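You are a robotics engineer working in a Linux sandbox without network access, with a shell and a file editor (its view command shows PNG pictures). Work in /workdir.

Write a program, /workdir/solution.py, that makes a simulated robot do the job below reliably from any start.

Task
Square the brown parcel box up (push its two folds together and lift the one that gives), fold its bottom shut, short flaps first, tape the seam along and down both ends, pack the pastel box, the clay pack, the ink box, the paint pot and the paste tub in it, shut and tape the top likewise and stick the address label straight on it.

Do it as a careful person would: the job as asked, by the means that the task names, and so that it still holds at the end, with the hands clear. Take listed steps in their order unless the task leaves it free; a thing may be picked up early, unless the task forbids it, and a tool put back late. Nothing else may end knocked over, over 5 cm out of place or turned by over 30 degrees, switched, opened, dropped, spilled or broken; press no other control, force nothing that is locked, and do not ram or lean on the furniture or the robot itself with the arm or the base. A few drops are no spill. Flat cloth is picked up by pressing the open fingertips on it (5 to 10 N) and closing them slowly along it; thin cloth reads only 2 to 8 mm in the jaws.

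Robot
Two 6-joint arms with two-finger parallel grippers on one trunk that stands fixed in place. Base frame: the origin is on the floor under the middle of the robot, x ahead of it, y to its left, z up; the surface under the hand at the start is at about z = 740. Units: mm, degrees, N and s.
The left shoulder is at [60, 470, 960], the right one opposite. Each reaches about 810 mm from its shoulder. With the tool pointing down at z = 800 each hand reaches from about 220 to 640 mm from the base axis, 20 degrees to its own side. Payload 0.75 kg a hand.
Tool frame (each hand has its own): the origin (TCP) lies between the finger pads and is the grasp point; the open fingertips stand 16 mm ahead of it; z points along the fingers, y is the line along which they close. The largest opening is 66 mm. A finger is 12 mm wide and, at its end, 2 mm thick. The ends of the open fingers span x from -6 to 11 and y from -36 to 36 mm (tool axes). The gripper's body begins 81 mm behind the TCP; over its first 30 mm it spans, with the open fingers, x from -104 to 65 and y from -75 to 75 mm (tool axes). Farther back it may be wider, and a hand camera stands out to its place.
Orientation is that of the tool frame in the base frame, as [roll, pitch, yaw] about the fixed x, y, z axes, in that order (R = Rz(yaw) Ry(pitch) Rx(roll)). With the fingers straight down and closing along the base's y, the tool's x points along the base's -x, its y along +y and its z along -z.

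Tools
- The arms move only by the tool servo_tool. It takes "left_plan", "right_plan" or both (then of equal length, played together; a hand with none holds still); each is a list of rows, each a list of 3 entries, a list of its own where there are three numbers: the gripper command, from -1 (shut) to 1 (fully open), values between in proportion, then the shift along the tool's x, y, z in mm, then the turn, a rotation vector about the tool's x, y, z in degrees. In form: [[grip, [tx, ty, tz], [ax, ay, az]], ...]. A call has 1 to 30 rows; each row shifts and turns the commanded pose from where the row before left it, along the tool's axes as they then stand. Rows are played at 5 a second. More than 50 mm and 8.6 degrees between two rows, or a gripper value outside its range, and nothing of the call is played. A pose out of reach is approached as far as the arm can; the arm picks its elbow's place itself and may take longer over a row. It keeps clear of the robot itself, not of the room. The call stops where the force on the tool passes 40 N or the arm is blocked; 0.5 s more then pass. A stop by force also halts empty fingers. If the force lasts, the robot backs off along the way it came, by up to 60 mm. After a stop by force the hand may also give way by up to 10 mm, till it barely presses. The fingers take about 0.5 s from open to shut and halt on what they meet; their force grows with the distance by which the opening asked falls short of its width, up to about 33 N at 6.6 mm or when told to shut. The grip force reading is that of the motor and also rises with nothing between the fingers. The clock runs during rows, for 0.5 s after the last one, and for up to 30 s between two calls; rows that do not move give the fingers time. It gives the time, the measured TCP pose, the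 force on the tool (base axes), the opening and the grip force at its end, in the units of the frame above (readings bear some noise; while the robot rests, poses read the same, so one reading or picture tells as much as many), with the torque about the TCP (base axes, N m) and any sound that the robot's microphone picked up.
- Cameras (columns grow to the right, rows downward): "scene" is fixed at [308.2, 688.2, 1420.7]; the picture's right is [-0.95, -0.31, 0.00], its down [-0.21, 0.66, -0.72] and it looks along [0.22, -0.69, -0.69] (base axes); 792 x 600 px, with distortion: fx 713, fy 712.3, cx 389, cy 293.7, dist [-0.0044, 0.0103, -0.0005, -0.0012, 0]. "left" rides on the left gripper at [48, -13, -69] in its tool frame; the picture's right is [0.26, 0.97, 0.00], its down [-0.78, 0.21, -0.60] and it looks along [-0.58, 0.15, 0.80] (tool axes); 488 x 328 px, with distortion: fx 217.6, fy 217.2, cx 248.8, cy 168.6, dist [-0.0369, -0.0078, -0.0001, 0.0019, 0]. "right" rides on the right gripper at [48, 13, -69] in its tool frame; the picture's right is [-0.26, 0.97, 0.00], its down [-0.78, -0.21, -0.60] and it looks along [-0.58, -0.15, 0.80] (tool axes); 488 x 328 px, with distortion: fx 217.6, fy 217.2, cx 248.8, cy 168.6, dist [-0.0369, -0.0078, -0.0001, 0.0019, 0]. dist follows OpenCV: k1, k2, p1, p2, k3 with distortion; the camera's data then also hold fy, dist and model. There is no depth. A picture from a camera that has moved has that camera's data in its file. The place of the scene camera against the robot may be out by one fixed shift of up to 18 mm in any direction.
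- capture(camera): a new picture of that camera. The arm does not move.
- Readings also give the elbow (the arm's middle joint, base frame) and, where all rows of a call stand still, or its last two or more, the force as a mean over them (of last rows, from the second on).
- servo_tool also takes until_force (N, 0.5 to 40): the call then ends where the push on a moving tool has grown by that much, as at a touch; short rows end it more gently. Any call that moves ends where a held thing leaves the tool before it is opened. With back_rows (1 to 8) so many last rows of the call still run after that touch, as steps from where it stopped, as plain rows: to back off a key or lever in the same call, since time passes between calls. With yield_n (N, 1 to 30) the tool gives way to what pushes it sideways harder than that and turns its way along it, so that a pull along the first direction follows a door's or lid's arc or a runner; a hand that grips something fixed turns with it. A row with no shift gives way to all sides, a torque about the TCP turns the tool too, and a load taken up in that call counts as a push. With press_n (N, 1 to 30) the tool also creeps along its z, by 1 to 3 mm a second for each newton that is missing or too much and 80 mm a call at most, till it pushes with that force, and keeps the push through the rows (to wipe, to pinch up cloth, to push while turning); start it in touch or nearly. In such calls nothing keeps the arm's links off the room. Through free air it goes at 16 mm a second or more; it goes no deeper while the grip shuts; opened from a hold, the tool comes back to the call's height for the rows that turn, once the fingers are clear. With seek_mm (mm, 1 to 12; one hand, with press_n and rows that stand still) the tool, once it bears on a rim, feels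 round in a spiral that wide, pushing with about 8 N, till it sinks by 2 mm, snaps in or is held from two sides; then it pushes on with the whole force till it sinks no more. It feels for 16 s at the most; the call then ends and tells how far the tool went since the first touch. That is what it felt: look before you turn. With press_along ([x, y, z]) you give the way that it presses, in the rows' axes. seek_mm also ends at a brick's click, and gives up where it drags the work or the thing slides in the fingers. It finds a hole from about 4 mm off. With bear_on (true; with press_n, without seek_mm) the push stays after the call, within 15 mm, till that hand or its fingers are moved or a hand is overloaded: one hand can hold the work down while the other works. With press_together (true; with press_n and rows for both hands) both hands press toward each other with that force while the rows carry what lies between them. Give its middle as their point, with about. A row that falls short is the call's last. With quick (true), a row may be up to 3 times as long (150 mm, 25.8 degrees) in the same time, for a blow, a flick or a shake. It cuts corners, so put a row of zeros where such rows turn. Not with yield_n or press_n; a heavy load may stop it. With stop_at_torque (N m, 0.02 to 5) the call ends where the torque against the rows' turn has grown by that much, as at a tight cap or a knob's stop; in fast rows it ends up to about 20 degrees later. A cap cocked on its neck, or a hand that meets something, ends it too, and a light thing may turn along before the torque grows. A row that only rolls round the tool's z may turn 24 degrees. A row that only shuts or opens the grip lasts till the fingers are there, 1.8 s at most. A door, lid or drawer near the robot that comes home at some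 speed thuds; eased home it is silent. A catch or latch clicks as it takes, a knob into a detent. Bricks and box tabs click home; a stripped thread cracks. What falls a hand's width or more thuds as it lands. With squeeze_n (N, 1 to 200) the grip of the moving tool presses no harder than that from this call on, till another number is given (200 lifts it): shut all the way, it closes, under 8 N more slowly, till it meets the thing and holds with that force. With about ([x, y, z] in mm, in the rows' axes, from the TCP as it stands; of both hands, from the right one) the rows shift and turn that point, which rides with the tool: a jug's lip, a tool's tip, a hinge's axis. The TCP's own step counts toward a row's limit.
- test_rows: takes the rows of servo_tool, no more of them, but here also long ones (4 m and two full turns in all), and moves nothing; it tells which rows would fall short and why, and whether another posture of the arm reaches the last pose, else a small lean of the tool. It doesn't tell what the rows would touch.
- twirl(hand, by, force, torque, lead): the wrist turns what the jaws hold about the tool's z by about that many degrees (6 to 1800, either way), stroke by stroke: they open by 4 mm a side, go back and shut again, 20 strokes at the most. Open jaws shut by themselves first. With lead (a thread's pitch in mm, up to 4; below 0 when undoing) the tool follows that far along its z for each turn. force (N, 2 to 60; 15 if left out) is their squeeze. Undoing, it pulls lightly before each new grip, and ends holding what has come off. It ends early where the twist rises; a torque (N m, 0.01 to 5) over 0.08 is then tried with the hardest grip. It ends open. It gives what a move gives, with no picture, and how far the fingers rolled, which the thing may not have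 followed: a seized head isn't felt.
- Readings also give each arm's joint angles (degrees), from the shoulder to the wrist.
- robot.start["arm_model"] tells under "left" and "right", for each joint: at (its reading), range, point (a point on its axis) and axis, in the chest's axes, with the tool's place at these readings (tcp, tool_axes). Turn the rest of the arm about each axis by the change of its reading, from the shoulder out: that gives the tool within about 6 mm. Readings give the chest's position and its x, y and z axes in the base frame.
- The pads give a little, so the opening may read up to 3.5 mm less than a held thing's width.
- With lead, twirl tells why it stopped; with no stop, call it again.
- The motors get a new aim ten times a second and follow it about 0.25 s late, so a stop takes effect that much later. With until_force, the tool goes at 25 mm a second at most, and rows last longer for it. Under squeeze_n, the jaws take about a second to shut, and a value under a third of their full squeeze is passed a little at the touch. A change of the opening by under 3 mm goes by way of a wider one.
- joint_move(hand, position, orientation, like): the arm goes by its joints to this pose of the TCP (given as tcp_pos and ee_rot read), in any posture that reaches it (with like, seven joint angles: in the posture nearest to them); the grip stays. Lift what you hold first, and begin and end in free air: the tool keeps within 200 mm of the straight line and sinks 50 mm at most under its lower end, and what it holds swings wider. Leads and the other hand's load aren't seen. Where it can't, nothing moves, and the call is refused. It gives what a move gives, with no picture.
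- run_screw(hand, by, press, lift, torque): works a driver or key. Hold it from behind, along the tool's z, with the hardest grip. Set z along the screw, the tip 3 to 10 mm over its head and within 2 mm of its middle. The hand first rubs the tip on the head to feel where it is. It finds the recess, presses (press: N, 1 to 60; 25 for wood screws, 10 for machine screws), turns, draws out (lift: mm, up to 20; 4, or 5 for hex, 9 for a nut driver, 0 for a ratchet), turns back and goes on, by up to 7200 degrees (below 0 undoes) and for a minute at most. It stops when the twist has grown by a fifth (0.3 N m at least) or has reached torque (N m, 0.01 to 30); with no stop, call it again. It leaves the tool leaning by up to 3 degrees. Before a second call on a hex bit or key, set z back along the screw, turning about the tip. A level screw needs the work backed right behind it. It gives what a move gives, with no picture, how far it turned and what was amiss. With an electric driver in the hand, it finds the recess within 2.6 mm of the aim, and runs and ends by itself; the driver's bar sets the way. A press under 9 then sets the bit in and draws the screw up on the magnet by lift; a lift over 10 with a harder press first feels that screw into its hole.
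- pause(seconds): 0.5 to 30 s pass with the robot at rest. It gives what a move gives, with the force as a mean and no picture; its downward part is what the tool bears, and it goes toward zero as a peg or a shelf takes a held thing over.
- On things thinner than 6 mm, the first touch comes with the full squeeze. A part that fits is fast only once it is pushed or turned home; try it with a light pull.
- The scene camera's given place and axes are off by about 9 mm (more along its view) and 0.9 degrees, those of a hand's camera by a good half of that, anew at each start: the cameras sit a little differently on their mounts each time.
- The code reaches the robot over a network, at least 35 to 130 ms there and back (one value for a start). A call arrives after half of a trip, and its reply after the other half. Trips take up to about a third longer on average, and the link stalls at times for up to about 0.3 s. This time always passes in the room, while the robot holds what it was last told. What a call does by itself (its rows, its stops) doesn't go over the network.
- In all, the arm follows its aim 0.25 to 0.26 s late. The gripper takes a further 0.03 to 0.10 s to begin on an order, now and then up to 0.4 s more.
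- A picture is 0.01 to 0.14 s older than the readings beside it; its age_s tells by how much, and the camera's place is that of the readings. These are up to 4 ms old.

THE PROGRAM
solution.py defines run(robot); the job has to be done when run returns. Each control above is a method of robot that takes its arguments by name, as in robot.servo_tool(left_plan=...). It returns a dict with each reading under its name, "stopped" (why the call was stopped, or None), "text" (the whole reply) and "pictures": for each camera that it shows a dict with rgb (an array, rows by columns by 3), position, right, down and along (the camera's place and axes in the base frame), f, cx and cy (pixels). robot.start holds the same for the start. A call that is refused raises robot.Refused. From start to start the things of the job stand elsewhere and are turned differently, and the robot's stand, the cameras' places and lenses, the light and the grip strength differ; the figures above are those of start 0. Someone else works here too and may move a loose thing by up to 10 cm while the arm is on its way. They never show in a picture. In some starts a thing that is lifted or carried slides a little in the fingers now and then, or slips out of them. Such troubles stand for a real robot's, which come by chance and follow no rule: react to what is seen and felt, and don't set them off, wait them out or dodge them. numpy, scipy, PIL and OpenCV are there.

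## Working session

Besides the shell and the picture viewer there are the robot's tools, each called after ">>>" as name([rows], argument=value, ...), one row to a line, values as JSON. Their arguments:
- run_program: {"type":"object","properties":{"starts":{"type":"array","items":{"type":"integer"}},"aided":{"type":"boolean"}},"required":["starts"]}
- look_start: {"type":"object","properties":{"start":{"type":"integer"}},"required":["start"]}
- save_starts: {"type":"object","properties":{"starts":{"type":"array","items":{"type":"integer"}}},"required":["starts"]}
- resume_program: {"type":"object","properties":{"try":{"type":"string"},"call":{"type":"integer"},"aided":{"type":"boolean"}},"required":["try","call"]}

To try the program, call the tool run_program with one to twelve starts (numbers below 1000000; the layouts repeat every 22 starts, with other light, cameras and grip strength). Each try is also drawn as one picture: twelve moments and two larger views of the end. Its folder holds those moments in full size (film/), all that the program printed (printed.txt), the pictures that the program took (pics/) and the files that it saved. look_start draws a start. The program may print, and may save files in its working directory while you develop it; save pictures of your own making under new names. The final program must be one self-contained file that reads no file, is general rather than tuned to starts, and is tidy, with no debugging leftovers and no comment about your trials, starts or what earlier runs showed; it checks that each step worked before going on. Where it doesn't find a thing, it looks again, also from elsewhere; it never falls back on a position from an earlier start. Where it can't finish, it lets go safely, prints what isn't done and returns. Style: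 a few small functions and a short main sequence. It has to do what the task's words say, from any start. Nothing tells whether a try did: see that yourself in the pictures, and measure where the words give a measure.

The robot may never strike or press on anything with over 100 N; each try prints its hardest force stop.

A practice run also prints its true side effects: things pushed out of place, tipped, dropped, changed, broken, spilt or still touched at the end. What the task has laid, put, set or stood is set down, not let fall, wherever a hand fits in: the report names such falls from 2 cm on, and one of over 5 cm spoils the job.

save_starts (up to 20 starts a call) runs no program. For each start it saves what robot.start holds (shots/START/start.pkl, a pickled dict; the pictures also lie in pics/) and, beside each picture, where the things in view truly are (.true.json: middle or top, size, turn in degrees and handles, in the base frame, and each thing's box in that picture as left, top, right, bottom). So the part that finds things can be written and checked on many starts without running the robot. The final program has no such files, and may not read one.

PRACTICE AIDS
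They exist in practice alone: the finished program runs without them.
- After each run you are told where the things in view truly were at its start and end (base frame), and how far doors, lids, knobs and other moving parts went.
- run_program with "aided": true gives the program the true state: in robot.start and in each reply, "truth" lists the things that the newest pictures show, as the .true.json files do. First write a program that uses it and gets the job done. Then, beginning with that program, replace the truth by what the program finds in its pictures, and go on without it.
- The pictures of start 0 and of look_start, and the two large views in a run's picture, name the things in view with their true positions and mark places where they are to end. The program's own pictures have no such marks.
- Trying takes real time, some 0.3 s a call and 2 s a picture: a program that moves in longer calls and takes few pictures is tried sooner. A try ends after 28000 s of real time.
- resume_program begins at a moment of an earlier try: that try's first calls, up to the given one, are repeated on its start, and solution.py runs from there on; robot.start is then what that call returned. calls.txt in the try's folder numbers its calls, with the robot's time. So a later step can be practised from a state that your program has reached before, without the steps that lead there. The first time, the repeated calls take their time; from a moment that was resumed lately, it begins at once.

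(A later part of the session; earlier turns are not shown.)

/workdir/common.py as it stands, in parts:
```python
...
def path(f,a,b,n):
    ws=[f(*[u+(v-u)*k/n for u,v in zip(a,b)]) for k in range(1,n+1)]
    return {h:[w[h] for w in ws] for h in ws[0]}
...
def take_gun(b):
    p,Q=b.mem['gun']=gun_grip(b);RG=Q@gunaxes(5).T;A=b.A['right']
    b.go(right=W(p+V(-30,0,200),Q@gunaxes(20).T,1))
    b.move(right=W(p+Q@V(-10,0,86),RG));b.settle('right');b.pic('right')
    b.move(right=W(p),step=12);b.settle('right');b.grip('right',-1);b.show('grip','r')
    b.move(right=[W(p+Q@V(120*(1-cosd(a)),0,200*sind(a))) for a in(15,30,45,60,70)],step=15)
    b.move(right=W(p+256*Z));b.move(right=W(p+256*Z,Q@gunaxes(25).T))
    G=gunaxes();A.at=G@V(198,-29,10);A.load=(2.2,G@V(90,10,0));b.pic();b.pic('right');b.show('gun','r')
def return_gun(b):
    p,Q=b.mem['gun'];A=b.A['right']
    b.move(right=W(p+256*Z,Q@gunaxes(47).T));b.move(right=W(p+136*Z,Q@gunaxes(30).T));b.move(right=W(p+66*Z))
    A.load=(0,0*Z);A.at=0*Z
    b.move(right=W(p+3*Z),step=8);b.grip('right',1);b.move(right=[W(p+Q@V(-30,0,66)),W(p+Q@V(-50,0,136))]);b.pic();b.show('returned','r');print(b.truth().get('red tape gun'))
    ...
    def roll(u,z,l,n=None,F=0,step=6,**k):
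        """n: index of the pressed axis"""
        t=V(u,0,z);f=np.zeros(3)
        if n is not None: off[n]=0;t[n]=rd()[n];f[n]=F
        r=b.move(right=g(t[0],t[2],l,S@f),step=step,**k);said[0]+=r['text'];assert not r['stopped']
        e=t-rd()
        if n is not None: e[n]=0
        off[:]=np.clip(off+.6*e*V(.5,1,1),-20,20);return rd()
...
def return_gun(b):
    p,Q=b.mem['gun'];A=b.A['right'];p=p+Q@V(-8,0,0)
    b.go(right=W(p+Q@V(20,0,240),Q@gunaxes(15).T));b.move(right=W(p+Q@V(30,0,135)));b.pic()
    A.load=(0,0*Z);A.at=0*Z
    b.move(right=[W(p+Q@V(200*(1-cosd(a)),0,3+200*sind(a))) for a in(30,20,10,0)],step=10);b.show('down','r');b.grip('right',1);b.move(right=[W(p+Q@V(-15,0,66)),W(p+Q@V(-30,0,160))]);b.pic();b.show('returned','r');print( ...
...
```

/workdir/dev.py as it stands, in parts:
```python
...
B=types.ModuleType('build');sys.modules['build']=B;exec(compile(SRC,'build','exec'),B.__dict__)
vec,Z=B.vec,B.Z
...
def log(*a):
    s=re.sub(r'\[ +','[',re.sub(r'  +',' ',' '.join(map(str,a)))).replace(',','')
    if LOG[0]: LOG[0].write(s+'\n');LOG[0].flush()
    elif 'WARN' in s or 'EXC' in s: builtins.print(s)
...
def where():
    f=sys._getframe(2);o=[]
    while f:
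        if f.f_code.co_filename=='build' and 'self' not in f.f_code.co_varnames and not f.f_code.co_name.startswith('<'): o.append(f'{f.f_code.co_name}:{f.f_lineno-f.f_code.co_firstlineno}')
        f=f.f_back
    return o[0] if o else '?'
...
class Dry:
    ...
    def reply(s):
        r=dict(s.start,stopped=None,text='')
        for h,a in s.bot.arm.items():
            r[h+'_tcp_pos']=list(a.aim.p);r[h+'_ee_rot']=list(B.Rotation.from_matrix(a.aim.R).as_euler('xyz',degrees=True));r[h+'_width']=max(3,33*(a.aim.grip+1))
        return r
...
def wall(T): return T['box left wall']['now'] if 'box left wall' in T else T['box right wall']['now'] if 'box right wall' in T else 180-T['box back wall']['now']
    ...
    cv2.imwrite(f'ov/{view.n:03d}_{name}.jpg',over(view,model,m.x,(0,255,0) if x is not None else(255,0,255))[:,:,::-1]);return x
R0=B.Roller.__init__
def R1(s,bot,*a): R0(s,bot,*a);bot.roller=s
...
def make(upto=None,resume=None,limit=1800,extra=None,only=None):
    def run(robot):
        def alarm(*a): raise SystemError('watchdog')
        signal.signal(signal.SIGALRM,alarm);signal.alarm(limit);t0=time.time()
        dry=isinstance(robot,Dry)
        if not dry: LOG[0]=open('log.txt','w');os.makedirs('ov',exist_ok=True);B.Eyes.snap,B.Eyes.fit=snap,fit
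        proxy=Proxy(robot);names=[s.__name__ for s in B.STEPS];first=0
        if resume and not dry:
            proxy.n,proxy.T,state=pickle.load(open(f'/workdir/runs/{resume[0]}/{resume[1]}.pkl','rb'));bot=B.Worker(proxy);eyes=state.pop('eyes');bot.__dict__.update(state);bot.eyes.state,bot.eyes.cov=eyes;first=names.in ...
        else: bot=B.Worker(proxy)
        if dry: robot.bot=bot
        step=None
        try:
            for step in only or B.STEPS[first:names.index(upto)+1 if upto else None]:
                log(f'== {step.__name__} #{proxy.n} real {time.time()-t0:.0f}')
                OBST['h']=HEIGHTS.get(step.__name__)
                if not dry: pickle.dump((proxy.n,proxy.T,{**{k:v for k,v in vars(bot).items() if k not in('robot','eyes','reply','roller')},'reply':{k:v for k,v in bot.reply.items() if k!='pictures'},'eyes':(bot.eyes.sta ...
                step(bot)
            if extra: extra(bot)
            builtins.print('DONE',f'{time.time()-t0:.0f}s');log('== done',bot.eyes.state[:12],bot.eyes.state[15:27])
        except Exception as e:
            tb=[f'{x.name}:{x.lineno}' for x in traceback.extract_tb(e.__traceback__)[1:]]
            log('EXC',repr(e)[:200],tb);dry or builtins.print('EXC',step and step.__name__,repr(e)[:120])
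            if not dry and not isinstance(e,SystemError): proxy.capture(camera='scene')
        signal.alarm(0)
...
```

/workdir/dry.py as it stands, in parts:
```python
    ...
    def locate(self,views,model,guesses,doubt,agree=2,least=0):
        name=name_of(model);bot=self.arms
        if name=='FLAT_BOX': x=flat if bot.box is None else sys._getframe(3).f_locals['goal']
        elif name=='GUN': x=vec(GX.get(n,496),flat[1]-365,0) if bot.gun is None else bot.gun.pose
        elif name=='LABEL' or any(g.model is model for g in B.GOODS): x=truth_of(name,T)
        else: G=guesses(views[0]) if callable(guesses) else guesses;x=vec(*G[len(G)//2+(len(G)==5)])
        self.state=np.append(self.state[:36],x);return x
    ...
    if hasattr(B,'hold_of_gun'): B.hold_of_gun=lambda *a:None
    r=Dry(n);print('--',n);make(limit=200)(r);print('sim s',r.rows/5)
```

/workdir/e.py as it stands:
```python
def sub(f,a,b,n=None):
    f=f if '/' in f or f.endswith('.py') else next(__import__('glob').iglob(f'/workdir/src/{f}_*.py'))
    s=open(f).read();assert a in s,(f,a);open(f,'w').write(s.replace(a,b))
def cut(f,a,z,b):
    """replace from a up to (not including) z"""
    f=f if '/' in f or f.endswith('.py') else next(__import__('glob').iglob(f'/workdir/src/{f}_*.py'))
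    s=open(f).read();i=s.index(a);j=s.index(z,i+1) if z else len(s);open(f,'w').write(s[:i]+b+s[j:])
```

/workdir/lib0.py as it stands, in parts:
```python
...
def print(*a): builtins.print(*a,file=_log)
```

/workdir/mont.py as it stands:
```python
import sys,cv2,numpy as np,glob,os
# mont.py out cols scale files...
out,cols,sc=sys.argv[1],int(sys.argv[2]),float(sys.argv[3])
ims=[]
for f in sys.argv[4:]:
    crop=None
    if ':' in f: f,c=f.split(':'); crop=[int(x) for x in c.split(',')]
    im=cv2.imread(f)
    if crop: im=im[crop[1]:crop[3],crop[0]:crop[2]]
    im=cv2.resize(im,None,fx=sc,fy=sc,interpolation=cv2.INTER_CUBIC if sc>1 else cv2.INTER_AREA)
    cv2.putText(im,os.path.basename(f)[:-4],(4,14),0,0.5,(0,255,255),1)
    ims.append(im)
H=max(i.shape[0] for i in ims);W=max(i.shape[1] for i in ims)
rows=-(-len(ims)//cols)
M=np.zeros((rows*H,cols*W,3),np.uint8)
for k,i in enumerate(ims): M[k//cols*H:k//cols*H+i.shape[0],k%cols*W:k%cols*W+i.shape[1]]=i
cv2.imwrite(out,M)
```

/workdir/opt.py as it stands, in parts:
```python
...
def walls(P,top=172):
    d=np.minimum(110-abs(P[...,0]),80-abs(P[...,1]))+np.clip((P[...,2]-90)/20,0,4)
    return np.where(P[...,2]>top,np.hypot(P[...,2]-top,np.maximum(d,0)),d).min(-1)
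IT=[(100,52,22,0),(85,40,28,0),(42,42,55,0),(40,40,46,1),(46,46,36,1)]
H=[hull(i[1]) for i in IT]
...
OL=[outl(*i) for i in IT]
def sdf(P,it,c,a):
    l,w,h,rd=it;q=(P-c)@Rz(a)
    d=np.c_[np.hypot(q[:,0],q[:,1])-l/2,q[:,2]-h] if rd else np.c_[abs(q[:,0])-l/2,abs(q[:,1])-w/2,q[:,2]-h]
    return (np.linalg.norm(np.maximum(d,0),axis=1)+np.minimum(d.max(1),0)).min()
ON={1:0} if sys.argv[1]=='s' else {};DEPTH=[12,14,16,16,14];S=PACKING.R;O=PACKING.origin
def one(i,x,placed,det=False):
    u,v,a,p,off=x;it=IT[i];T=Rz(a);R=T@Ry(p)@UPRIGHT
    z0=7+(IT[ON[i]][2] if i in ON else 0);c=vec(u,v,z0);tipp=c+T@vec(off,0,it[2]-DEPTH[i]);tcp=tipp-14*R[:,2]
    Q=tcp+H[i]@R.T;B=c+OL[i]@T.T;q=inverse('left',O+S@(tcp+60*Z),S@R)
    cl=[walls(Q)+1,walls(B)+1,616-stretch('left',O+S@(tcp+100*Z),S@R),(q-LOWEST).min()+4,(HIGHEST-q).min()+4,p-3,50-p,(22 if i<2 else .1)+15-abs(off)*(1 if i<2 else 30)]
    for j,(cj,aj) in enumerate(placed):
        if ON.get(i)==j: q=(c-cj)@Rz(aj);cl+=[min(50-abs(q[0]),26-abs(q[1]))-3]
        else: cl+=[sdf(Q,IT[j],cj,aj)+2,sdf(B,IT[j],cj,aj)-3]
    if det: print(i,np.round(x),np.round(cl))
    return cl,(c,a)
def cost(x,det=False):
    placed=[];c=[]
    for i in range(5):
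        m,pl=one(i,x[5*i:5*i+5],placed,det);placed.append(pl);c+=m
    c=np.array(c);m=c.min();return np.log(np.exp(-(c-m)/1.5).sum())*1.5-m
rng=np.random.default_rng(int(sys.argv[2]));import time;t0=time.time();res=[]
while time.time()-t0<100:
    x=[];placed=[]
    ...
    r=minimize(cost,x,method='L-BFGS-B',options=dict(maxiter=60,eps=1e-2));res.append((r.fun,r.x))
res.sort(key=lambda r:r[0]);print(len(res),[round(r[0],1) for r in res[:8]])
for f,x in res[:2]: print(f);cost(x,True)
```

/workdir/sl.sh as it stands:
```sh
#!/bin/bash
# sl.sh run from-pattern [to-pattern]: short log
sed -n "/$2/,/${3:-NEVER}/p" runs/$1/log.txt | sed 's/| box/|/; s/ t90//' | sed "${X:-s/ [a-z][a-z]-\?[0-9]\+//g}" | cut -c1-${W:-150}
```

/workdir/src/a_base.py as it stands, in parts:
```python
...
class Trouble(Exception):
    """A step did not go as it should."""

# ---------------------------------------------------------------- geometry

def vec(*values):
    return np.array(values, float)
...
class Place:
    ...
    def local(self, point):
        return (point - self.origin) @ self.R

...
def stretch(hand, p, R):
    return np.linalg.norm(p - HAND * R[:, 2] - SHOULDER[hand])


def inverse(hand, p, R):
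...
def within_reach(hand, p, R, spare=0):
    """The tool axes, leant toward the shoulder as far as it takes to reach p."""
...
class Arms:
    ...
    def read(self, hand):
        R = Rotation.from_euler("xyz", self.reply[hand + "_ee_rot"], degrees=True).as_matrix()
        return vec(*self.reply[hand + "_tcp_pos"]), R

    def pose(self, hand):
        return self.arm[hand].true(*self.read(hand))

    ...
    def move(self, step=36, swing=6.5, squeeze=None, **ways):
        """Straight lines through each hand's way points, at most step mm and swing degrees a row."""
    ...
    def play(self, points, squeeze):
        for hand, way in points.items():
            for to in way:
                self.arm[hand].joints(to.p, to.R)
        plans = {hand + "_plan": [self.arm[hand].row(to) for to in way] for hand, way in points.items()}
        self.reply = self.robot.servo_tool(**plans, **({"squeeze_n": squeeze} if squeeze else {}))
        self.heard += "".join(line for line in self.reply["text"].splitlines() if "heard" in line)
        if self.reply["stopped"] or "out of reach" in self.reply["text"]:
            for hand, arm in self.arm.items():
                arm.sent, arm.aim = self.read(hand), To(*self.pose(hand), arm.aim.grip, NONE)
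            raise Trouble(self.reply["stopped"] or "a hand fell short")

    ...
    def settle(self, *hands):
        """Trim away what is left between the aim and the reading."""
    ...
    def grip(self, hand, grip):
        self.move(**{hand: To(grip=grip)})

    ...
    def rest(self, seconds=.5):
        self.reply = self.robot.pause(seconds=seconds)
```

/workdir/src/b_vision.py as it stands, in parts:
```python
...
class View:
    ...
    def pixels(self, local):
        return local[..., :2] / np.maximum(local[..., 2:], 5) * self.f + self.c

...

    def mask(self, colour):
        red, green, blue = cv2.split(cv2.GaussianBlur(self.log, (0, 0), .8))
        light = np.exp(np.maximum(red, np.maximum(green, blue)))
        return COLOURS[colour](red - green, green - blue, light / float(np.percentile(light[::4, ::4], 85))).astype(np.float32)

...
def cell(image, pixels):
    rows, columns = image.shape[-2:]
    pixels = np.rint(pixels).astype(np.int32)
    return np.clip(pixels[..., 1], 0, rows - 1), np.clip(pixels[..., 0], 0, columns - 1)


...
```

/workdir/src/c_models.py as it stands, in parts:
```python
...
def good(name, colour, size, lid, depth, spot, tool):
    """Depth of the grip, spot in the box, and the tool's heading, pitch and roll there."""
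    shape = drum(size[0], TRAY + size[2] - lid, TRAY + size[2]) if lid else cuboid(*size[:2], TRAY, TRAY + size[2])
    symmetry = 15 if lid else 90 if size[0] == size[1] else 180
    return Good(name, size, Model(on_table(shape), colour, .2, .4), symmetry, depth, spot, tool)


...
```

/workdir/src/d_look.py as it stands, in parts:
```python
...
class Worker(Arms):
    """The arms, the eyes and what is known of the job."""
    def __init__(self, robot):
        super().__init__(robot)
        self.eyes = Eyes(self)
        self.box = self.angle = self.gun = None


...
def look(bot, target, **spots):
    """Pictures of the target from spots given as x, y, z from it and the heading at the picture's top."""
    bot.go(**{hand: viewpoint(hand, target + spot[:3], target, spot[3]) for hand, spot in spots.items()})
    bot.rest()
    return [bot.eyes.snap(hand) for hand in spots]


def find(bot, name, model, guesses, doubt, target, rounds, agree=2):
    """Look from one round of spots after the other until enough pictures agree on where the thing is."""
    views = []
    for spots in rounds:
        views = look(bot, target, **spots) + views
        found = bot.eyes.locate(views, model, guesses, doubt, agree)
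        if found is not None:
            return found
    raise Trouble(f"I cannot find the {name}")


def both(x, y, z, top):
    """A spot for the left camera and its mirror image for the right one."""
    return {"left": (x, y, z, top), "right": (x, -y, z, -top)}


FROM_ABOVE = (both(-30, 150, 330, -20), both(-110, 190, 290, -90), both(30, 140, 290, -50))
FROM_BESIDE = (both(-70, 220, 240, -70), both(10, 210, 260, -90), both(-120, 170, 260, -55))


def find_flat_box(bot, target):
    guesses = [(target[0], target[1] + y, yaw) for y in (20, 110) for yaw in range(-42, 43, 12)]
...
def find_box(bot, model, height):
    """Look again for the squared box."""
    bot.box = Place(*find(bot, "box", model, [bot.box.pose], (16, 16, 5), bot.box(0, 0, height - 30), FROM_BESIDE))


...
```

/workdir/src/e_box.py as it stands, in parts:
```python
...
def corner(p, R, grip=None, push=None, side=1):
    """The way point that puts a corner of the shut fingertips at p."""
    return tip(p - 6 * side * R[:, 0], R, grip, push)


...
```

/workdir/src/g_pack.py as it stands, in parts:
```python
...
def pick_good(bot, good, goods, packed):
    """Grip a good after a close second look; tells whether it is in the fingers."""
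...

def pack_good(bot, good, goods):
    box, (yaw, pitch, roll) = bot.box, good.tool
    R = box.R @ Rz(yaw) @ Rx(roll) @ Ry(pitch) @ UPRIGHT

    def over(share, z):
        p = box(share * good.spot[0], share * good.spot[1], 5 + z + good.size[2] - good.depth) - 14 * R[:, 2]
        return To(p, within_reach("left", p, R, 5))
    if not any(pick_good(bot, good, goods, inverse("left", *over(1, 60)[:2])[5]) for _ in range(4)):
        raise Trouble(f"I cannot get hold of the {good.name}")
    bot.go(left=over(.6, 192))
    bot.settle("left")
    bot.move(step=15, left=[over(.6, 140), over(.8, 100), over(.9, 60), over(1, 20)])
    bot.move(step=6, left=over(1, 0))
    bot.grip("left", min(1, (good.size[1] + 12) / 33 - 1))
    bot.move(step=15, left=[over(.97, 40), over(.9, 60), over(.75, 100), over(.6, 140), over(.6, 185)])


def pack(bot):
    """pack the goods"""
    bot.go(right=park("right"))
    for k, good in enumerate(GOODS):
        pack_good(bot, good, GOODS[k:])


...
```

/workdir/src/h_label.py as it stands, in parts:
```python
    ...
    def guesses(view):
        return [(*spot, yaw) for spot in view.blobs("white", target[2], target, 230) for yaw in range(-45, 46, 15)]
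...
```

```bash
cd /workdir; python3 - <<'E'
from e import *
sub('opt.py','cl=[walls(Q)+1,walls(B)+1,','cl=[walls(Q)+3,walls(B)+4,')
sub('opt.py','sdf(B,IT[j],cj,aj)-3]','sdf(B,IT[j],cj,aj)-6]')
cut('opt.py','while time.time()','res.sort','''FN,FR,NL,NR=(70,43,-135,35,0),(70,-43,136,35,0),(-72,43,-45,35,0),(-72,-43,42,35,0)
if ON: X0=[[(40,20,-138,24,0),(42,22,-135,22,0),a,b,c] for a,b,c in((NR,NL,FR),(FR,NL,NR))]+[[(40,-20,138,24,0),(42,-22,135,22,0),a,b,c] for a,b,c in((NR,NL,FN),(FN,NL,NR))]+[[(-40,-20,42,24,0),(-42,-22,45,22,0),a,b,c] for a,b,c in((FR,NL,FN),(FN,NL,FR))]
else: X0=[[(10,-17,48,21,0),(-58,29,-43,28,0),a,b,c] for a,b,c in((FR,FN,NR),(FN,FR,NR),(FR,NR,FN))]+[[(10,17,-48,21,0),(-58,-29,43,28,0),a,b,c] for a,b,c in((FR,FN,NL),(FR,NL,FN))]+[[(-10,-17,132,21,0),(58,29,-137,28,0),a,b,c] for a,b,c in((NR,NL,FR),(FR,NL,NR))]
for x in X0:
    r=minimize(cost,np.array(x,float).ravel(),method='L-BFGS-B',options=dict(maxiter=70,eps=1e-2));res.append((r.fun,r.x))
''')
E
(python3 opt.py s 1 > o1.txt & python3 opt.py n 2 > o2.txt; wait); cat o1.txt o2.txt
```

```text
6 [np.float64(-8.4), np.float64(-8.3), np.float64(-7.3), np.float64(-7.1), np.float64(-5.9), np.float64(-5.8)]
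-8.435856526167315
0 [  36.   16. -141.   18.   -5.] [10. 16. 57. 61. 25. 15. 32. 32.]
1 [  39.   26. -132.   20.   -1.] [14. 13. 48. 58. 26. 17. 30. 36. 17.]
2 [ 71. -42. 134.  36.  -0.] [13. 12. 95. 28. 33. 33. 14. 15. 30. 12. 14. 21.]
3 [-59.  45. -51.  31.  -0.] [ 13.  20.  30.  46.  18.  28.  19.  15.  36.  30.  14.  40.  36. 106.]
4 [-61. -41.  49.  30.  -0.] [12. 20. 69. 65. 27. 27. 20. 15. 28. 33. 16. 46. 33. 74. 11. 37.]
-8.320507557087627
0 [ 37. -18. 141.  19.  -3.] [10. 14. 82. 45. 31. 16. 31. 34.]
1 [ 40. -25. 133.  20.  -1.] [15. 14. 74. 48. 32. 17. 30. 36. 19.]
2 [  71.   42. -135.   36.   -0.] [14. 12. 50. 58. 23. 33. 14. 15. 30. 13. 13. 21.]
3 [-60.  45. -51.  32.  -0.] [13. 19. 29. 46. 17. 29. 18. 15. 36. 39. 13. 51. 36. 76.]
4 [-64. -41.  48.  30.  -0.] [ 11.  20.  70.  64.  28.  27.  20.  15.  31.  28.  12.  40.  37. 105.  11.  37.]
7 [np.float64(-5.7), np.float64(-5.6), np.float64(-5.4), np.float64(-5.3), np.float64(-4.6), np.float64(-4.0), np.float64(-3.2)]
-5.675423824205365
0 [ 12. -16.  48.  19.  -2.] [ 9. 13. 22. 41. 15. 16. 31. 35.]
1 [-60.  31. -44.  27.  -0.] [12.  9. 32. 47. 11. 24. 23. 37. 28. 10.]
2 [  75.   45. -135.   38.   -0.] [11.  9. 49. 57. 23. 35. 12. 15. 31. 10. 48. 62.]
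3 [ 69. -46. 132.  32.   0.] [ 9. 19. 84. 34. 31. 29. 18. 15. 21. 10. 36. 79.  8. 37.]
4 [-79. -42.  42.  38.  -0.] [ 10.  13.  64.  57.  24.  35.  12.  15.  14.  10.  12.  17.  36. 124.  42.  99.]
-5.571252539108402
0 [-15. -12. 133.  17.  -4.] [  9.  18. 120.  41.  38.  14.  33.  33.]
1 [  60.   31. -137.   28.   -0.] [12.  9. 51. 58. 23. 25. 22. 37. 27.  9.]
2 [ 75. -45. 136.  39.  -0.] [ 12.   9. 100.  24.  33.  36.  11.  15.  29.  10.  28.  18.]
3 [-77.  48. -46.  39.   0.] [ 10.  16.  23.  41.  12.  36.  11.  15.  21.  10.  31.  72.  42. 129.]
4 [-74. -42.  44.  33.   0.] [ 9. 18. 70. 60. 27. 30. 17. 14. 18.  9. 38. 79. 38. 92.  9. 42.]
```

```bash
cd /workdir; python3 - <<'E'
import sys;sys.argv=['','n','1']
s=open('opt.py').read();exec(s[:s.index('rng=np')])
XS=[(-15,-12,133,18),(59,31,-137,28),(73,-44,136,37),(-74,47,-46,37),(-73,-42,44,33)]
cost(np.array([(*x,0) for x in XS],float).ravel(),True)
for i,(u,v,a,p) in enumerate(XS):
    it=IT[i];T=Rz(a);R=T@Ry(p)@UPRIGHT
    def m(sh,dz):
        c=vec(u*sh,v*sh,5+dz);tcp=c+vec(0,0,it[2]-DEPTH[i])-14*R[:,2]
        return min(walls(tcp+H[i]@R.T),walls(c+OL[i]@T.T))
    print(i,[(dz,*max((round(m(sh,dz)),round(float(sh),2)) for sh in np.arange(0,1.01,.05))) for dz in(20,40,60,100,140,185)],[round(m(*k)) for k in((1,20),(.9,60),(.75,100),(.6,140),(.6,185))],round(stretch('left',PACKING(.6*u,.6*v,192+it[2]),S@R)))
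E
```

```text
0 [-15. -12. 133.  18.   0.] [  5.  18. 127.  39.  39.  15.  32.  37.]
1 [  59.   31. -137.   28.    0.] [12.  9. 53. 59. 23. 25. 22. 37. 27.  9.]
2 [ 73. -44. 136.  37.   0.] [11. 10. 97. 26. 33. 34. 13. 15. 29.  8. 27. 16.]
3 [-74.  47. -46.  37.   0.] [ 10.  18.  25.  42.  14.  34.  13.  15.  21.   7.  32.  67.  42. 123.]
4 [-73. -42.  44.  33.   0.] [ 8. 19. 68. 60. 26. 30. 17. 15. 17.  8. 36. 77. 36. 88.  9. 41.]
0 [(20, 3, 1.0), (40, 4, 1.0), (60, 6, 1.0), (100, 19, 0.65), (140, 28, 0.05), (185, 35, 0.0)] [3, 5, 17, 21, 29] 519
1 [(20, 7, 0.95), (40, 7, 0.95), (60, 8, 0.9), (100, 16, 0.65), (140, 29, 0.3), (185, 44, 0.0)] [5, 8, 14, 21, 28] 572
2 [(20, 10, 0.9), (40, 11, 0.9), (60, 13, 0.85), (100, 27, 0.55), (140, 43, 0.2), (185, 57, 0.0)] [6, 11, 18, 27, 33] 519
3 [(20, 12, 0.9), (40, 13, 0.9), (60, 14, 0.9), (100, 25, 0.7), (140, 42, 0.4), (185, 67, 0.0)] [8, 14, 24, 33, 41] 637
4 [(20, 10, 0.9), (40, 11, 0.9), (60, 12, 0.9), (100, 23, 0.75), (140, 35, 0.55), (185, 63, 0.0)] [6, 12, 23, 33, 41] 584
```

```bash
cd /workdir; W=190 X='s/xxx//' ./sl.sh 083_start9 "== fold_top" | cut -c1-200 | head -30;  W=190 X='s/xxx//' ./sl.sh 083_start9 "== fold_bottom" "find_seam\|fit model" | head -34; python3 mont.py v/a.png 2 2 runs/083_start9/pics/406_scene.png:250,130,600,430 "$(ls runs/083_start0/pics/*scene.png | tail -1):180,300,530,600"
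```

```text
== fold_top #346 real 542
#347 fold_short_flaps:9 t704 l:[272 51 970] e[4 -1 3] F[0 2 0] w0 r:[529 -102 942] e[2 -3 1] F[-10 -5 -1] w0 |[458 49 788] y-31 lw90 rb90
#348 fold_short_flaps:10 t705 l:[296 38 876] e[1 0 0] F[-1 2 1] w0 r:[525 -90 878] e[2 2 2] F[2 1 2] w0 |[458 49 788] y-31 lb90 lw90 rb90
#349 fold_short_flaps:11 t710 l:[363 -3 819] e[4 -1 11] F[-5 10 20] w0 r:[463 -52 809] e[4 -1 1] F[3 3 6] w0 |[460 43 788] y-33 fb90 lb90 lt111 lw90 rb90 rt116
#350 fold_short_flaps:12 t711 r:[457 -67 908] e[3 0 2] F[6 5 -2] w0 l:[358 4 819] e[7 1 6] F[5 -6 2] w0 |[457 43 787] y-35 bb90 lb90 lt112 lw90 rt60
#351 fold_long_flaps:18 t713 r:[419 -42 896] e[2 2 5] F[-6 -6 -1] w66 |[457 43 787] y-35 bb90 lb90 lt112 lw90 rt60
#352 fold_long_flaps:19 t714 r:[420 -43 893] e[3 0 2] F[0 1 2] w66 |[457 43 787] y-35 bb90 lb90 lt112 lw90 rt60
#353 fold_long_flaps:19 t715 r:[416 -44 889] e[0 0 -2] F[6 8 0] w66 |[457 43 787] y-35 bb90 lb90 lt112 lw90 rt60
#354 fold_long_flaps:20 t718 r:[405 -38 799] e[1 -3 -4] F[1 0 3] w66 |[457 43 787] y-35 bb90 fb90 lb90 lt112 lw90 rb90 rt116
#355 fold_long_flaps:23 t720 l:[239 74 929] e[3 -1 0] F[0 -4 -2] w0 |[456 43 787] y-35 bb90 fb90 lb90 lt107 rb90 rt116
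#356 fold_long_flaps:24 t722 l:[335 119 900] e[1 0 0] F[1 -2 2] w53 |[456 43 787] y-35 bb90 fb90 lb90 lt107 rb90 rt116
#357 fold_long_flaps:25 t722 l:[389 85 874] e[1 0 0] F[-1 2 2] w53 |[456 43 787] y-35 bb90 fb90 lt107 rb90 rt116
#358 pinch_flap:1 t724 l:[389 82 873] e[0 -2 -1] F[-2 3 3] w3 |[456 43 787] y-35 bb90 fb90 lt107 rb90 rt116
#359 fold_long_flaps:27 t728 l:[371 53 854] e[5 3 1] F[-3 10 17] w3 |[457 42 787] y-35 bb90 fb90 ft59 lt108 lw90 rb90 rt117
 TEXT clock: 729.6 / left_tcp_pos: [348.4 44.4 853.1] / left_ee_rot: [105.5 31.8 83.2] / left_contact_force: [-0.7 1.7 2.6] / left_wrist_torque: [0.02 0.22 -0.13] / left_width: 2.5 / left_fi
#360 fold_long_flaps:28 t730 r:[402 -53 851] e[0 0 0] F[-3 -3 -1] w66 |[455 35 787] y-35 bb90 ft57 lb90 lt88 lw90 rt88
EXC Trouble('stopped in row 5 (right hand): the arm was blocked; the commanded pose is now the measured one') ['fold_top:1201' 'fold_long_flaps:1003' 'move:274' 'play:78' 'play:286']
== fold_bottom #117 real 178
#118 fold_short_flaps:9 t262 l:[291 33 1049] e[1 -1 2] F[0 2 1] w0 r:[532 -142 1023] e[1 0 1] F[-9 -4 -4] w0 |[486 1 866] y143 lw81
#119 fold_short_flaps:10 t264 l:[313 17 959] e[-1 -1 2] F[-1 0 2] w0 r:[529 -133 954] e[1 1 -3] F[10 4 1] w0 |[486 1 866] y143 lw81
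#120 fold_short_flaps:11 t268 l:[373 -34 896] e[1 -5 13] F[-2 2 18] w0 r:[472 -90 881] e[2 -1 -2] F[1 2 5] w0 |[475 0 866] y142 lb122 lw88 rb111
#121 fold_short_flaps:12 t270 r:[463 -101 987] e[1 2 0] F[0 0 -2] w0 l:[368 -22 896] e[1 1 2] F[3 -5 2] w0 |[471 4 867] y140 lb62 lw87 rb113
#122 fold_long_flaps:18 t271 r:[426 -73 974] e[-1 3 2] F[-6 -7 -2] w66 |[471 5 867] y140 lb62 lw87 rb113
#123 fold_long_flaps:19 t272 r:[429 -77 973] e[2 -1 1] F[-6 -5 -1] w66 |[470 5 867] y140 lb62 lw87 rb113
#124 fold_long_flaps:19 t273 r:[428 -77 972] e[1 -1 0] F[-4 -5 -1] w66 |[470 5 867] y140 lb62 lw87 rb113
#125 fold_long_flaps:20 t276 r:[416 -68 882] e[1 -1 -2] F[2 1 5] w66 |[470 5 866] y140 lb115 lw88 rb113
#126 fold_long_flaps:23 t278 l:[260 59 1013] e[0 -1 4] F[1 -4 1] w0 |[470 6 866] y140 lb116 lw88 rb102
 WARN fold_long_flaps:24 {'left fast': (-1 4)}
#127 fold_long_flaps:24 t280 l:[362 93 984] e[1 -2 3] F[0 0 2] w53 |[470 6 866] y140 lb116 lw88 rb102
#128 fold_long_flaps:25 t281 l:[411 52 958] e[-1 -2 2] F[-2 2 1] w53 |[470 6 866] y140 lb116 lw88 rb103
#129 pinch_flap:1 t282 l:[411 50 958] e[-1 -4 3] F[-4 3 1] w2 |[470 6 866] y140 lb116 lw88 rb102
#130 fold_long_flaps:27 t286 l:[386 19 937] e[0 -3 3] F[-3 11 14] w2 |[470 5 866] y140 fb56 lb117 lw88 rb103
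#131 fold_long_flaps:28 t288 r:[418 -76 1019] e[1 3 2] F[-6 -6 -4] w66 |[471 6 867] y142 fb58 lb89 rb86 rw88
#132 fold_long_flaps:29 t290 l:[385 16 932] e[0 -4 1] F[1 -1 15] w3 r:[369 -141 965] e[2 2 2] F[1 0 2] w0 |[472 6 867] y142 fb63 lb89 lw88 rb87
#133 fold_long_flaps:31 t294 r:[423 -81 919] e[-9 12 13] F[-9 -4 20] w0 l:[397 26 928] e[11 5 -3] F[4 2 12] w3 |[484 23 865] y145 bb90 fb68 lb90 lw90 rb90
#134 fold_long_flaps:33 t296 l:[401 31 939] e[12 7 1] F[5 -3 0] w3 |[484 23 865] y145 bb90 bt-4 fb52 lb90 lw90 rb90
#135 fold_long_flaps:34 t297 l:[398 29 940] e[9 5 2] F[3 -4 -2] w17 |[484 23 865] y145 bb90 bt-4 fb46 lb90 lw90 rb90
#136 fold_long_flaps:35 t301 l:[416 -1 972] e[-1 -2 1] F[0 -1 2] w50 |[484 24 865] y145 bb90 bt-4 fb37 lb90 lw90 rb90
#137 fold_long_flaps:36 t304 l:[403 -24 922] e[14 10 9] F[-3 8 18] w50 |[484 24 865] y146 bb90 bt-4 fb90 lb90 lw90 rb90
#138 fold_long_flaps:37 t305 l:[402 -25 916] e[11 7 8] F[-2 7 16] w50 |[484 24 865] y146 bb90 bt-4 fb90 lb90 lw90 rb90
#139 fold_long_flaps:38 t307 r:[389 -195 1043] e[0 1 1] F[4 2 1] w0 |[479 17 866] y145 bb90 fb90 lb90 lw90 rb90
== tape_bottom #139 real 216
 fit model #140 left ok q0.75 n48 s24 x[427.2 -53.1 -35.8] err[-4.9 -3.3 -0.8] 0.1s
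```

View /workdir/v/a.png

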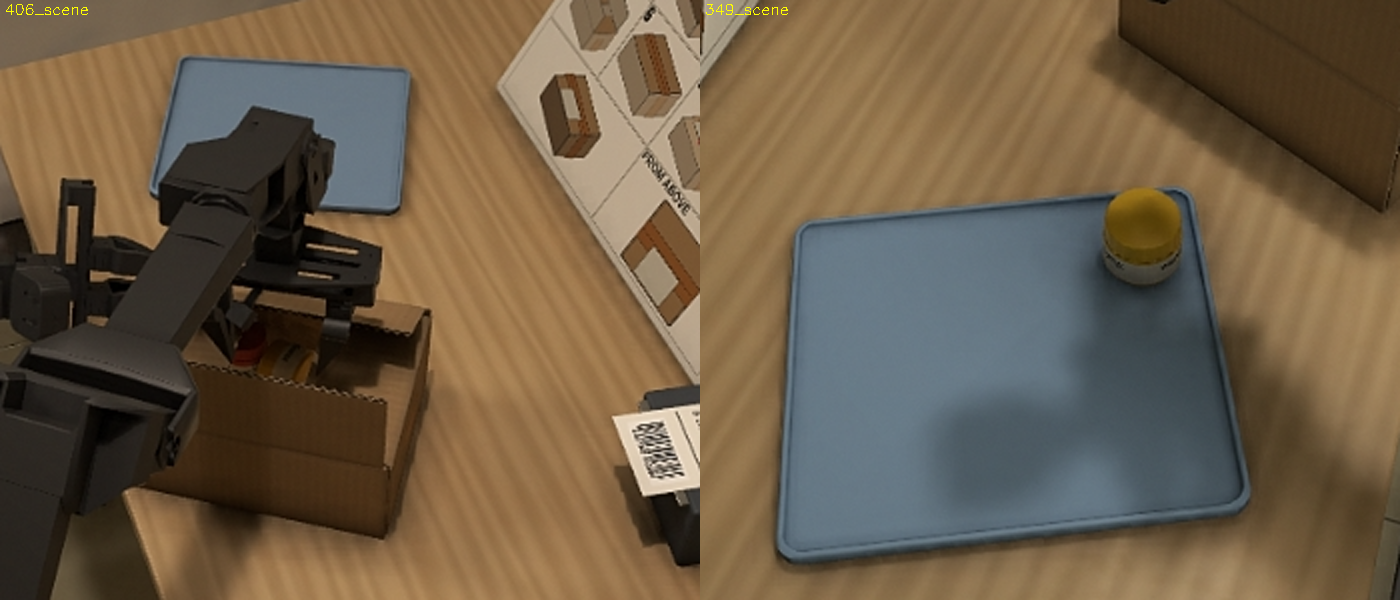

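```bash
cd /workdir; python3 - <<'E'
from e import *
cut('f','def up_the_far_end','def fold_bottom','''def up_the_far_end(bot, roller):
    """Stick the tape's end low on the far wall and roll up over the edge; tells whether tape came off the roll."""
    roller.roll(140, -46, -6, step=15)
    roller.roll(125, -46, -6)
    roller.roll(116, -46, -6, left=To(push=2 * bot.box.u - 12 * Z))
    roller.lead, bot.heard = roller.lead - 4 * Y, ""
    for z in (-46, -46, -34, -22, -12, -3):
        roller.roll(0, z, -6, -3.5 * X, step=4)
    drawn = "rip" in bot.heard
    bot.move(step=4, right=[roller.to(103, 0, -6), roller.to(103, 24, -6)])
    roller.lead = vec(0, 2, 0)
    bot.move(step=4, right=roller.to(101, 10, -6), left=To(push=-12 * Z))
    return drawn


def along_the_seam(bot, roller):
    """Roll along the seam and off the near edge, the left hand stepping aside half way. Gives the roller's height."""
    box, top = bot.box, roller.top
    roller.lead = vec(0, 4, 0)
    for u, lean in ((101, -6), (84, -3), (62, 1), (42, 3)):
        roller.roll(u, 0, lean, -7 * Z)
    aside = box.lean(-10, 40, -100)
    bot.move(left=[To(box(-60, 0, top + 54), push=NONE), tip(box(-30, 50, top + 39), aside, 0)])
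    bot.move(step=10, left=[tip(box(-30, 48, top + 8), aside), tip(box(-30, 48, top + 3), aside, push=-10 * Z)])
    for u in (10, -20, -50, -78, -98):
        roller.roll(u, 0, 8, -7 * Z)
    level = roller.at()[2]
    bot.move(step=4, right=[roller.to(-112, level, 10, -6 * Z), roller.to(-126, level - 4, 12, -2 * Z)])
    return level


def down_the_near_end(bot, roller, level):
    """Lean the gun back and roll down the near wall."""
    roller.lead = NONE
    bot.move(step=5, swing=4, right=[roller.to(-134, level - 8, 16), roller.to(-135, level - 12, 50)])
    for _ in range(2):
        roller.roll(-135, level - 24, 56)
    roller.roll(-122, level - 24, 56, left=To(push=-10 * Z - 2 * bot.box.u))
    for z in (24, 24, 35, 45):
        roller.roll(0, level - z, 56, 3.5 * X, step=4)


def cut_off(bot, roller, level):
    """Tip the blade into the tape and take the gun away; tells whether the tape snapped."""
    bot.heard = ""
    for lean in (50, 44, 38, 32, 26):
        roller.roll(0, level - 45, lean, 3 * X)
        if "snap" in bot.heard:
            break
    roller.lead = NONE
    bot.move(step=8, right=[roller.to(-148, level - 45, lean), roller.to(-175, -25, 26)], left=To(push=-10 * Z))
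    bot.move(right=[roller.to(-180, 45, 5, v=-30), roller.to(0, 70, 0, v=-150)],
             left=[To(bot.box(-30, 70, roller.top + 40), push=NONE), To(vec(330, 280, 1000))])
    return "snap" in bot.heard


def run_tape(bot, top):
    """One strip up the far end, along the seam and down the near end; tells whether it sounded like one piece."""
    roller = Roller(bot, top)
    bot.go(right=roller.to(170, 70, -8, v=-50))
    for _ in range(2):
        roller.roll(140, 24, 0, step=30)
        hold_of_gun(bot, roller)
    drawn = up_the_far_end(bot, roller)
    level = along_the_seam(bot, roller)
    down_the_near_end(bot, roller, level)
    unbroken = "snap" not in bot.heard
    return cut_off(bot, roller, level) and drawn and unbroken


def tape_shows(bot, top):
    """Whether the last pictures show tape all along the seam and on the near wall: it is yellower than the card beside it."""
    def yellower(view, u, z):
        _, green, blue = view.colours([bot.box(u, v, z) for v in (-52, -9, 9, 52)]).T
        return (green - blue)[1:3].min() - (green - blue)[::3].min()
    spots = [(u, top) for u in range(-100, 101, 20)] + [(-114, top - 20)]
    shows = [max(yellower(view, *spot) for view in bot.views) for spot in spots]
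    bot.note("tape", np.round(shows, 2) * 100)
    return min(shows) > .15


def hold_seam(bot, top):
    """Put the left fingers back astride the seam."""
    box, R = bot.box, bot.box.lean(-25, 0, 0)
    bot.go(left=tip(box(-50, 0, top + 90), R, .5))
    bot.move(step=10, left=[tip(box(-40, 0, top + 5), R), tip(box(-40, 0, top - 6), R, push=-10 * Z)])


def tape_seam(bot, top, model):
    find_seam(bot, top)
    for tries_left in (2, 1, 0):
        take_gun(bot)
        sounded_right = run_tape(bot, top)
        return_gun(bot)
        find_box(bot, model, top)
        if tape_shows(bot, top) and sounded_right:
            return
        if tries_left:
            hold_seam(bot, top)
    raise Trouble("the tape does not stick from end to end")


''')
sub('f','''    tape_seam(bot, BOTTOM)
    find_box(bot, UPTURNED_BOX, BOTTOM)''','    tape_seam(bot, BOTTOM, UPTURNED_BOX)')
sub('f','''    tape_seam(bot, TOP)
    find_box(bot, PARCEL, TOP)''','    tape_seam(bot, TOP, PARCEL)')
sub('f','''    bot.move(right=[tip(box(0, -15, hinge + 15), astride, push=NONE), tip(box(10, -20, hinge + 105), astride)])''',
'''    bot.move(right=To(box(0, -12, hinge - 2), grip=-.9, push=NONE))
    bot.move(right=[To(), tip(box(0, -15, hinge + 15), astride), tip(box(10, -20, hinge + 105), astride)])''')
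sub('b','''    def mask(self, colour):''','''    def colours(self, points):
        """Logarithms of red, green and blue at these points; not a number where they are hidden."""
        at = cell(self.covered, self.pixels(self.local(np.array(points))))
        return np.where(self.covered[at][:, None], np.nan, cv2.blur(self.log, (3, 3))[at])

    def mask(self, colour):''')
sub('f','shows = [max(yellower(view, *spot) for view in bot.views) for spot in spots]','shows = np.fmax.reduce([[yellower(view, *spot) for spot in spots] for view in bot.views])')
sub('f','return min(shows) > .15','return not (shows < .15).any()')
cut('d','def find(','def both','''def find(bot, name, model, guesses, doubt, target, rounds, agree=2):
    """Look from one round of spots after the other, and ever wider, until enough pictures agree on where the thing is."""
    bot.views = []
    for spots in rounds:
        wide = bot.views and not callable(guesses)
        bot.views = look(bot, target, **spots) + bot.views
        found = bot.eyes.locate(bot.views, model, guesses, doubt, agree)
        if found is None and wide:
            found = bot.eyes.locate(bot.views, model, around(guesses), doubt, agree + 1)
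        if found is not None:
            return found
    raise Trouble(f"I cannot find the {name}")


def around(guesses):
    """Guesses for a thing that has been pushed away from where it was."""
    steps = [(x, y, yaw) for x in range(-90, 91, 45) for y in range(-90, 91, 45) for yaw in (-12, 0, 12)]
    return [(*np.add(guess[:3], step), *guess[3:]) for guess in guesses[len(guesses) // 2:][:1] for step in steps]


''')
sub('d','self.box = self.angle = self.gun = None','''self.box = self.angle = self.gun = self.put_down = None
        self.views = []

    def note(self, *what):
        pass''')
cut('c','GOODS = ','LABEL =','''GOODS = (good("pastel box", "purple", (100, 52, 22), 0, 12, (-16, -13), (133, 20)),
         good("clay pack", "green", (85, 40, 28), 0, 14, (59, 31), (-137, 28)),
         good("ink box", "black", (42, 42, 55), 0, 16, (73, -44), (136, 36)),
         good("paint pot", "red", (40, 40, 46), 12, 16, (-74, 47), (-46, 36)),
         good("paste tub", "yellow", (46, 46, 36), 12, 14, (-74, -43), (44, 33)))

''')
sub('c',"heading, pitch and roll there","heading and pitch there")
sub('c','colour, .2, .4), symmetry','colour, .2, .33), symmetry')
cut('g','def pack_good','def pack(','''def over_spot(box, good, share, z):
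    """The way point that holds a good z over the box's floor, and this share of the way from the middle to its spot."""
    R = box.R @ Rz(good.tool[0]) @ Ry(good.tool[1]) @ UPRIGHT
    p = box(share * good.spot[0], share * good.spot[1], 6 + z + good.size[2] - good.depth) - 14 * R[:, 2]
    return To(p, within_reach("left", p, R, 5))


WAY_IN = ((.45, 188), (.5, 140), (.72, 100), (.9, 60), (.97, 32))


def put_in(bot, good):
    """Lower a good onto its spot; if it meets something on the way, try again nearer to the corner."""
    way = [over_spot(bot.box, good, *at) for at in WAY_IN]
    bot.go(left=way[0])
    bot.settle("left")
    bot.move(step=15, left=way[1:])
    bot.settle("left")
    for share in (1, 1.1, .9):
        bot.move(step=6, left=[over_spot(bot.box, good, share, z) for z in (30, 0)])
        if (bot.pose("left")[0] - bot.aim("left").p)[2] < 11:
            break
    bot.grip("left", min(1, (good.size[1] + 12) / 33 - 1))
    bot.move(step=15, left=way[::-1])


def pack_good(bot, good, goods):
    packed = inverse("left", *over_spot(bot.box, good, 1, 60)[:2])[5]
    for _ in range(5):
        try:
            if pick_good(bot, good, goods, packed):
                return put_in(bot, good)
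        except Slipped:
            bot.rest(2)
            bot.move(step=15, left=To(vec(*bot.aim("left").p[:2], max(bot.aim("left").p[2], TABLE + 220))))
    raise Trouble(f"I cannot get hold of the {good.name}")


''')
sub('a','''

# ---------------------------------------------------------------- geometry''','''

class Slipped(Trouble):
    """What a hand held has left it."""


# ---------------------------------------------------------------- geometry''')
sub('a','''            raise Trouble(self.reply["stopped"] or "a hand fell short")''','''            why = self.reply["stopped"] or "a hand fell short"
            raise (Slipped if "left the tool" in why else Trouble)(why)''')
open('src/z_main.py','w').write('''

# ---------------------------------------------------------------- the job

STEPS = (survey, make_room, open_box, open_box2, stand, square, fold_bottom, tape_bottom, turn_over, pack, to_shutting, fold_top, tape_top, label)


def let_go(bot):
    """Put down what the hands hold and lift them clear."""
    def lift():
        bot.move(step=12, **{hand: To(bot.pose(hand)[0] + max(0, TABLE + 260 - bot.pose(hand)[0][2]) * Z, push=NONE) for hand in HANDS})

    def release():
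        bot.move(**{hand: [To(grip=OPEN, push=NONE)] * 4 for hand in HANDS})
    for act in (lift, lambda: bot.put_down(bot)) * bool(bot.put_down) + (release, lift):
        try:
            act()
        except (Trouble, bot.robot.Refused):
            continue


def run(robot):
    bot = Worker(robot)
    for done, step in enumerate(STEPS):
        try:
            step(bot)
        except (Trouble, robot.Refused) as trouble:
            let_go(bot)
            print(f"Stopped: {trouble}. Not done: " + "; ".join(left.__doc__ for left in STEPS[done:]))
            return
    print("The parcel is packed, taped and labelled.")
''')
sub('f','''    bot.move(step=15, squeeze=14,''','''    bot.put_down = return_gun
    bot.move(step=15, squeeze=14,''')
sub('f','''    bot.grip("right", OPEN)
    bot.move(right=[To(handle(-23''','''    bot.grip("right", OPEN)
    bot.put_down = None
    bot.move(right=[To(handle(-23''')
sub('dev.py',"R0=B.Roller.__init__","B.Worker.note=lambda s,*a:log('  NOTE',*a)\nR0=B.Roller.__init__")
sub('dev.py',"('robot','eyes','reply','roller')","('robot','eyes','reply','roller','views')")
sub('dry.py',"    r=Dry(n)","    B.tape_shows=lambda *a:True;rt=B.run_tape;B.run_tape=lambda *a,rt=rt:rt(*a) or True\n    r=Dry(n)")
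E
cat > solution.py <<'E'
import sys;sys.path.insert(0,'/workdir')
import dev
run=dev.make(limit=2600)
E
NOMALLOC=1 python3 dry.py 11 9 7 20
```

```text
-- 11
 WARN fold_long_flaps:24 {'left fast': (-1 4)}
DONE 18s
sim s 739.3
-- 9
 WARN fold_long_flaps:24 {'left fast': (-1 4)}
DONE 20s
sim s 765.1
-- 7
 WARN fold_long_flaps:24 {'left fast': (-1 4)}
DONE 19s
sim s 745.5
-- 20
 WARN fold_long_flaps:24 {'left fast': (-1 4)}
 WARN stick_label:17 {'right J2': (0 5)}
 WARN stick_label:19 {'right J2': (0 0)}
 WARN stick_label:20 {'right J2': (-6 7)}
DONE 18s
sim s 736.8
```

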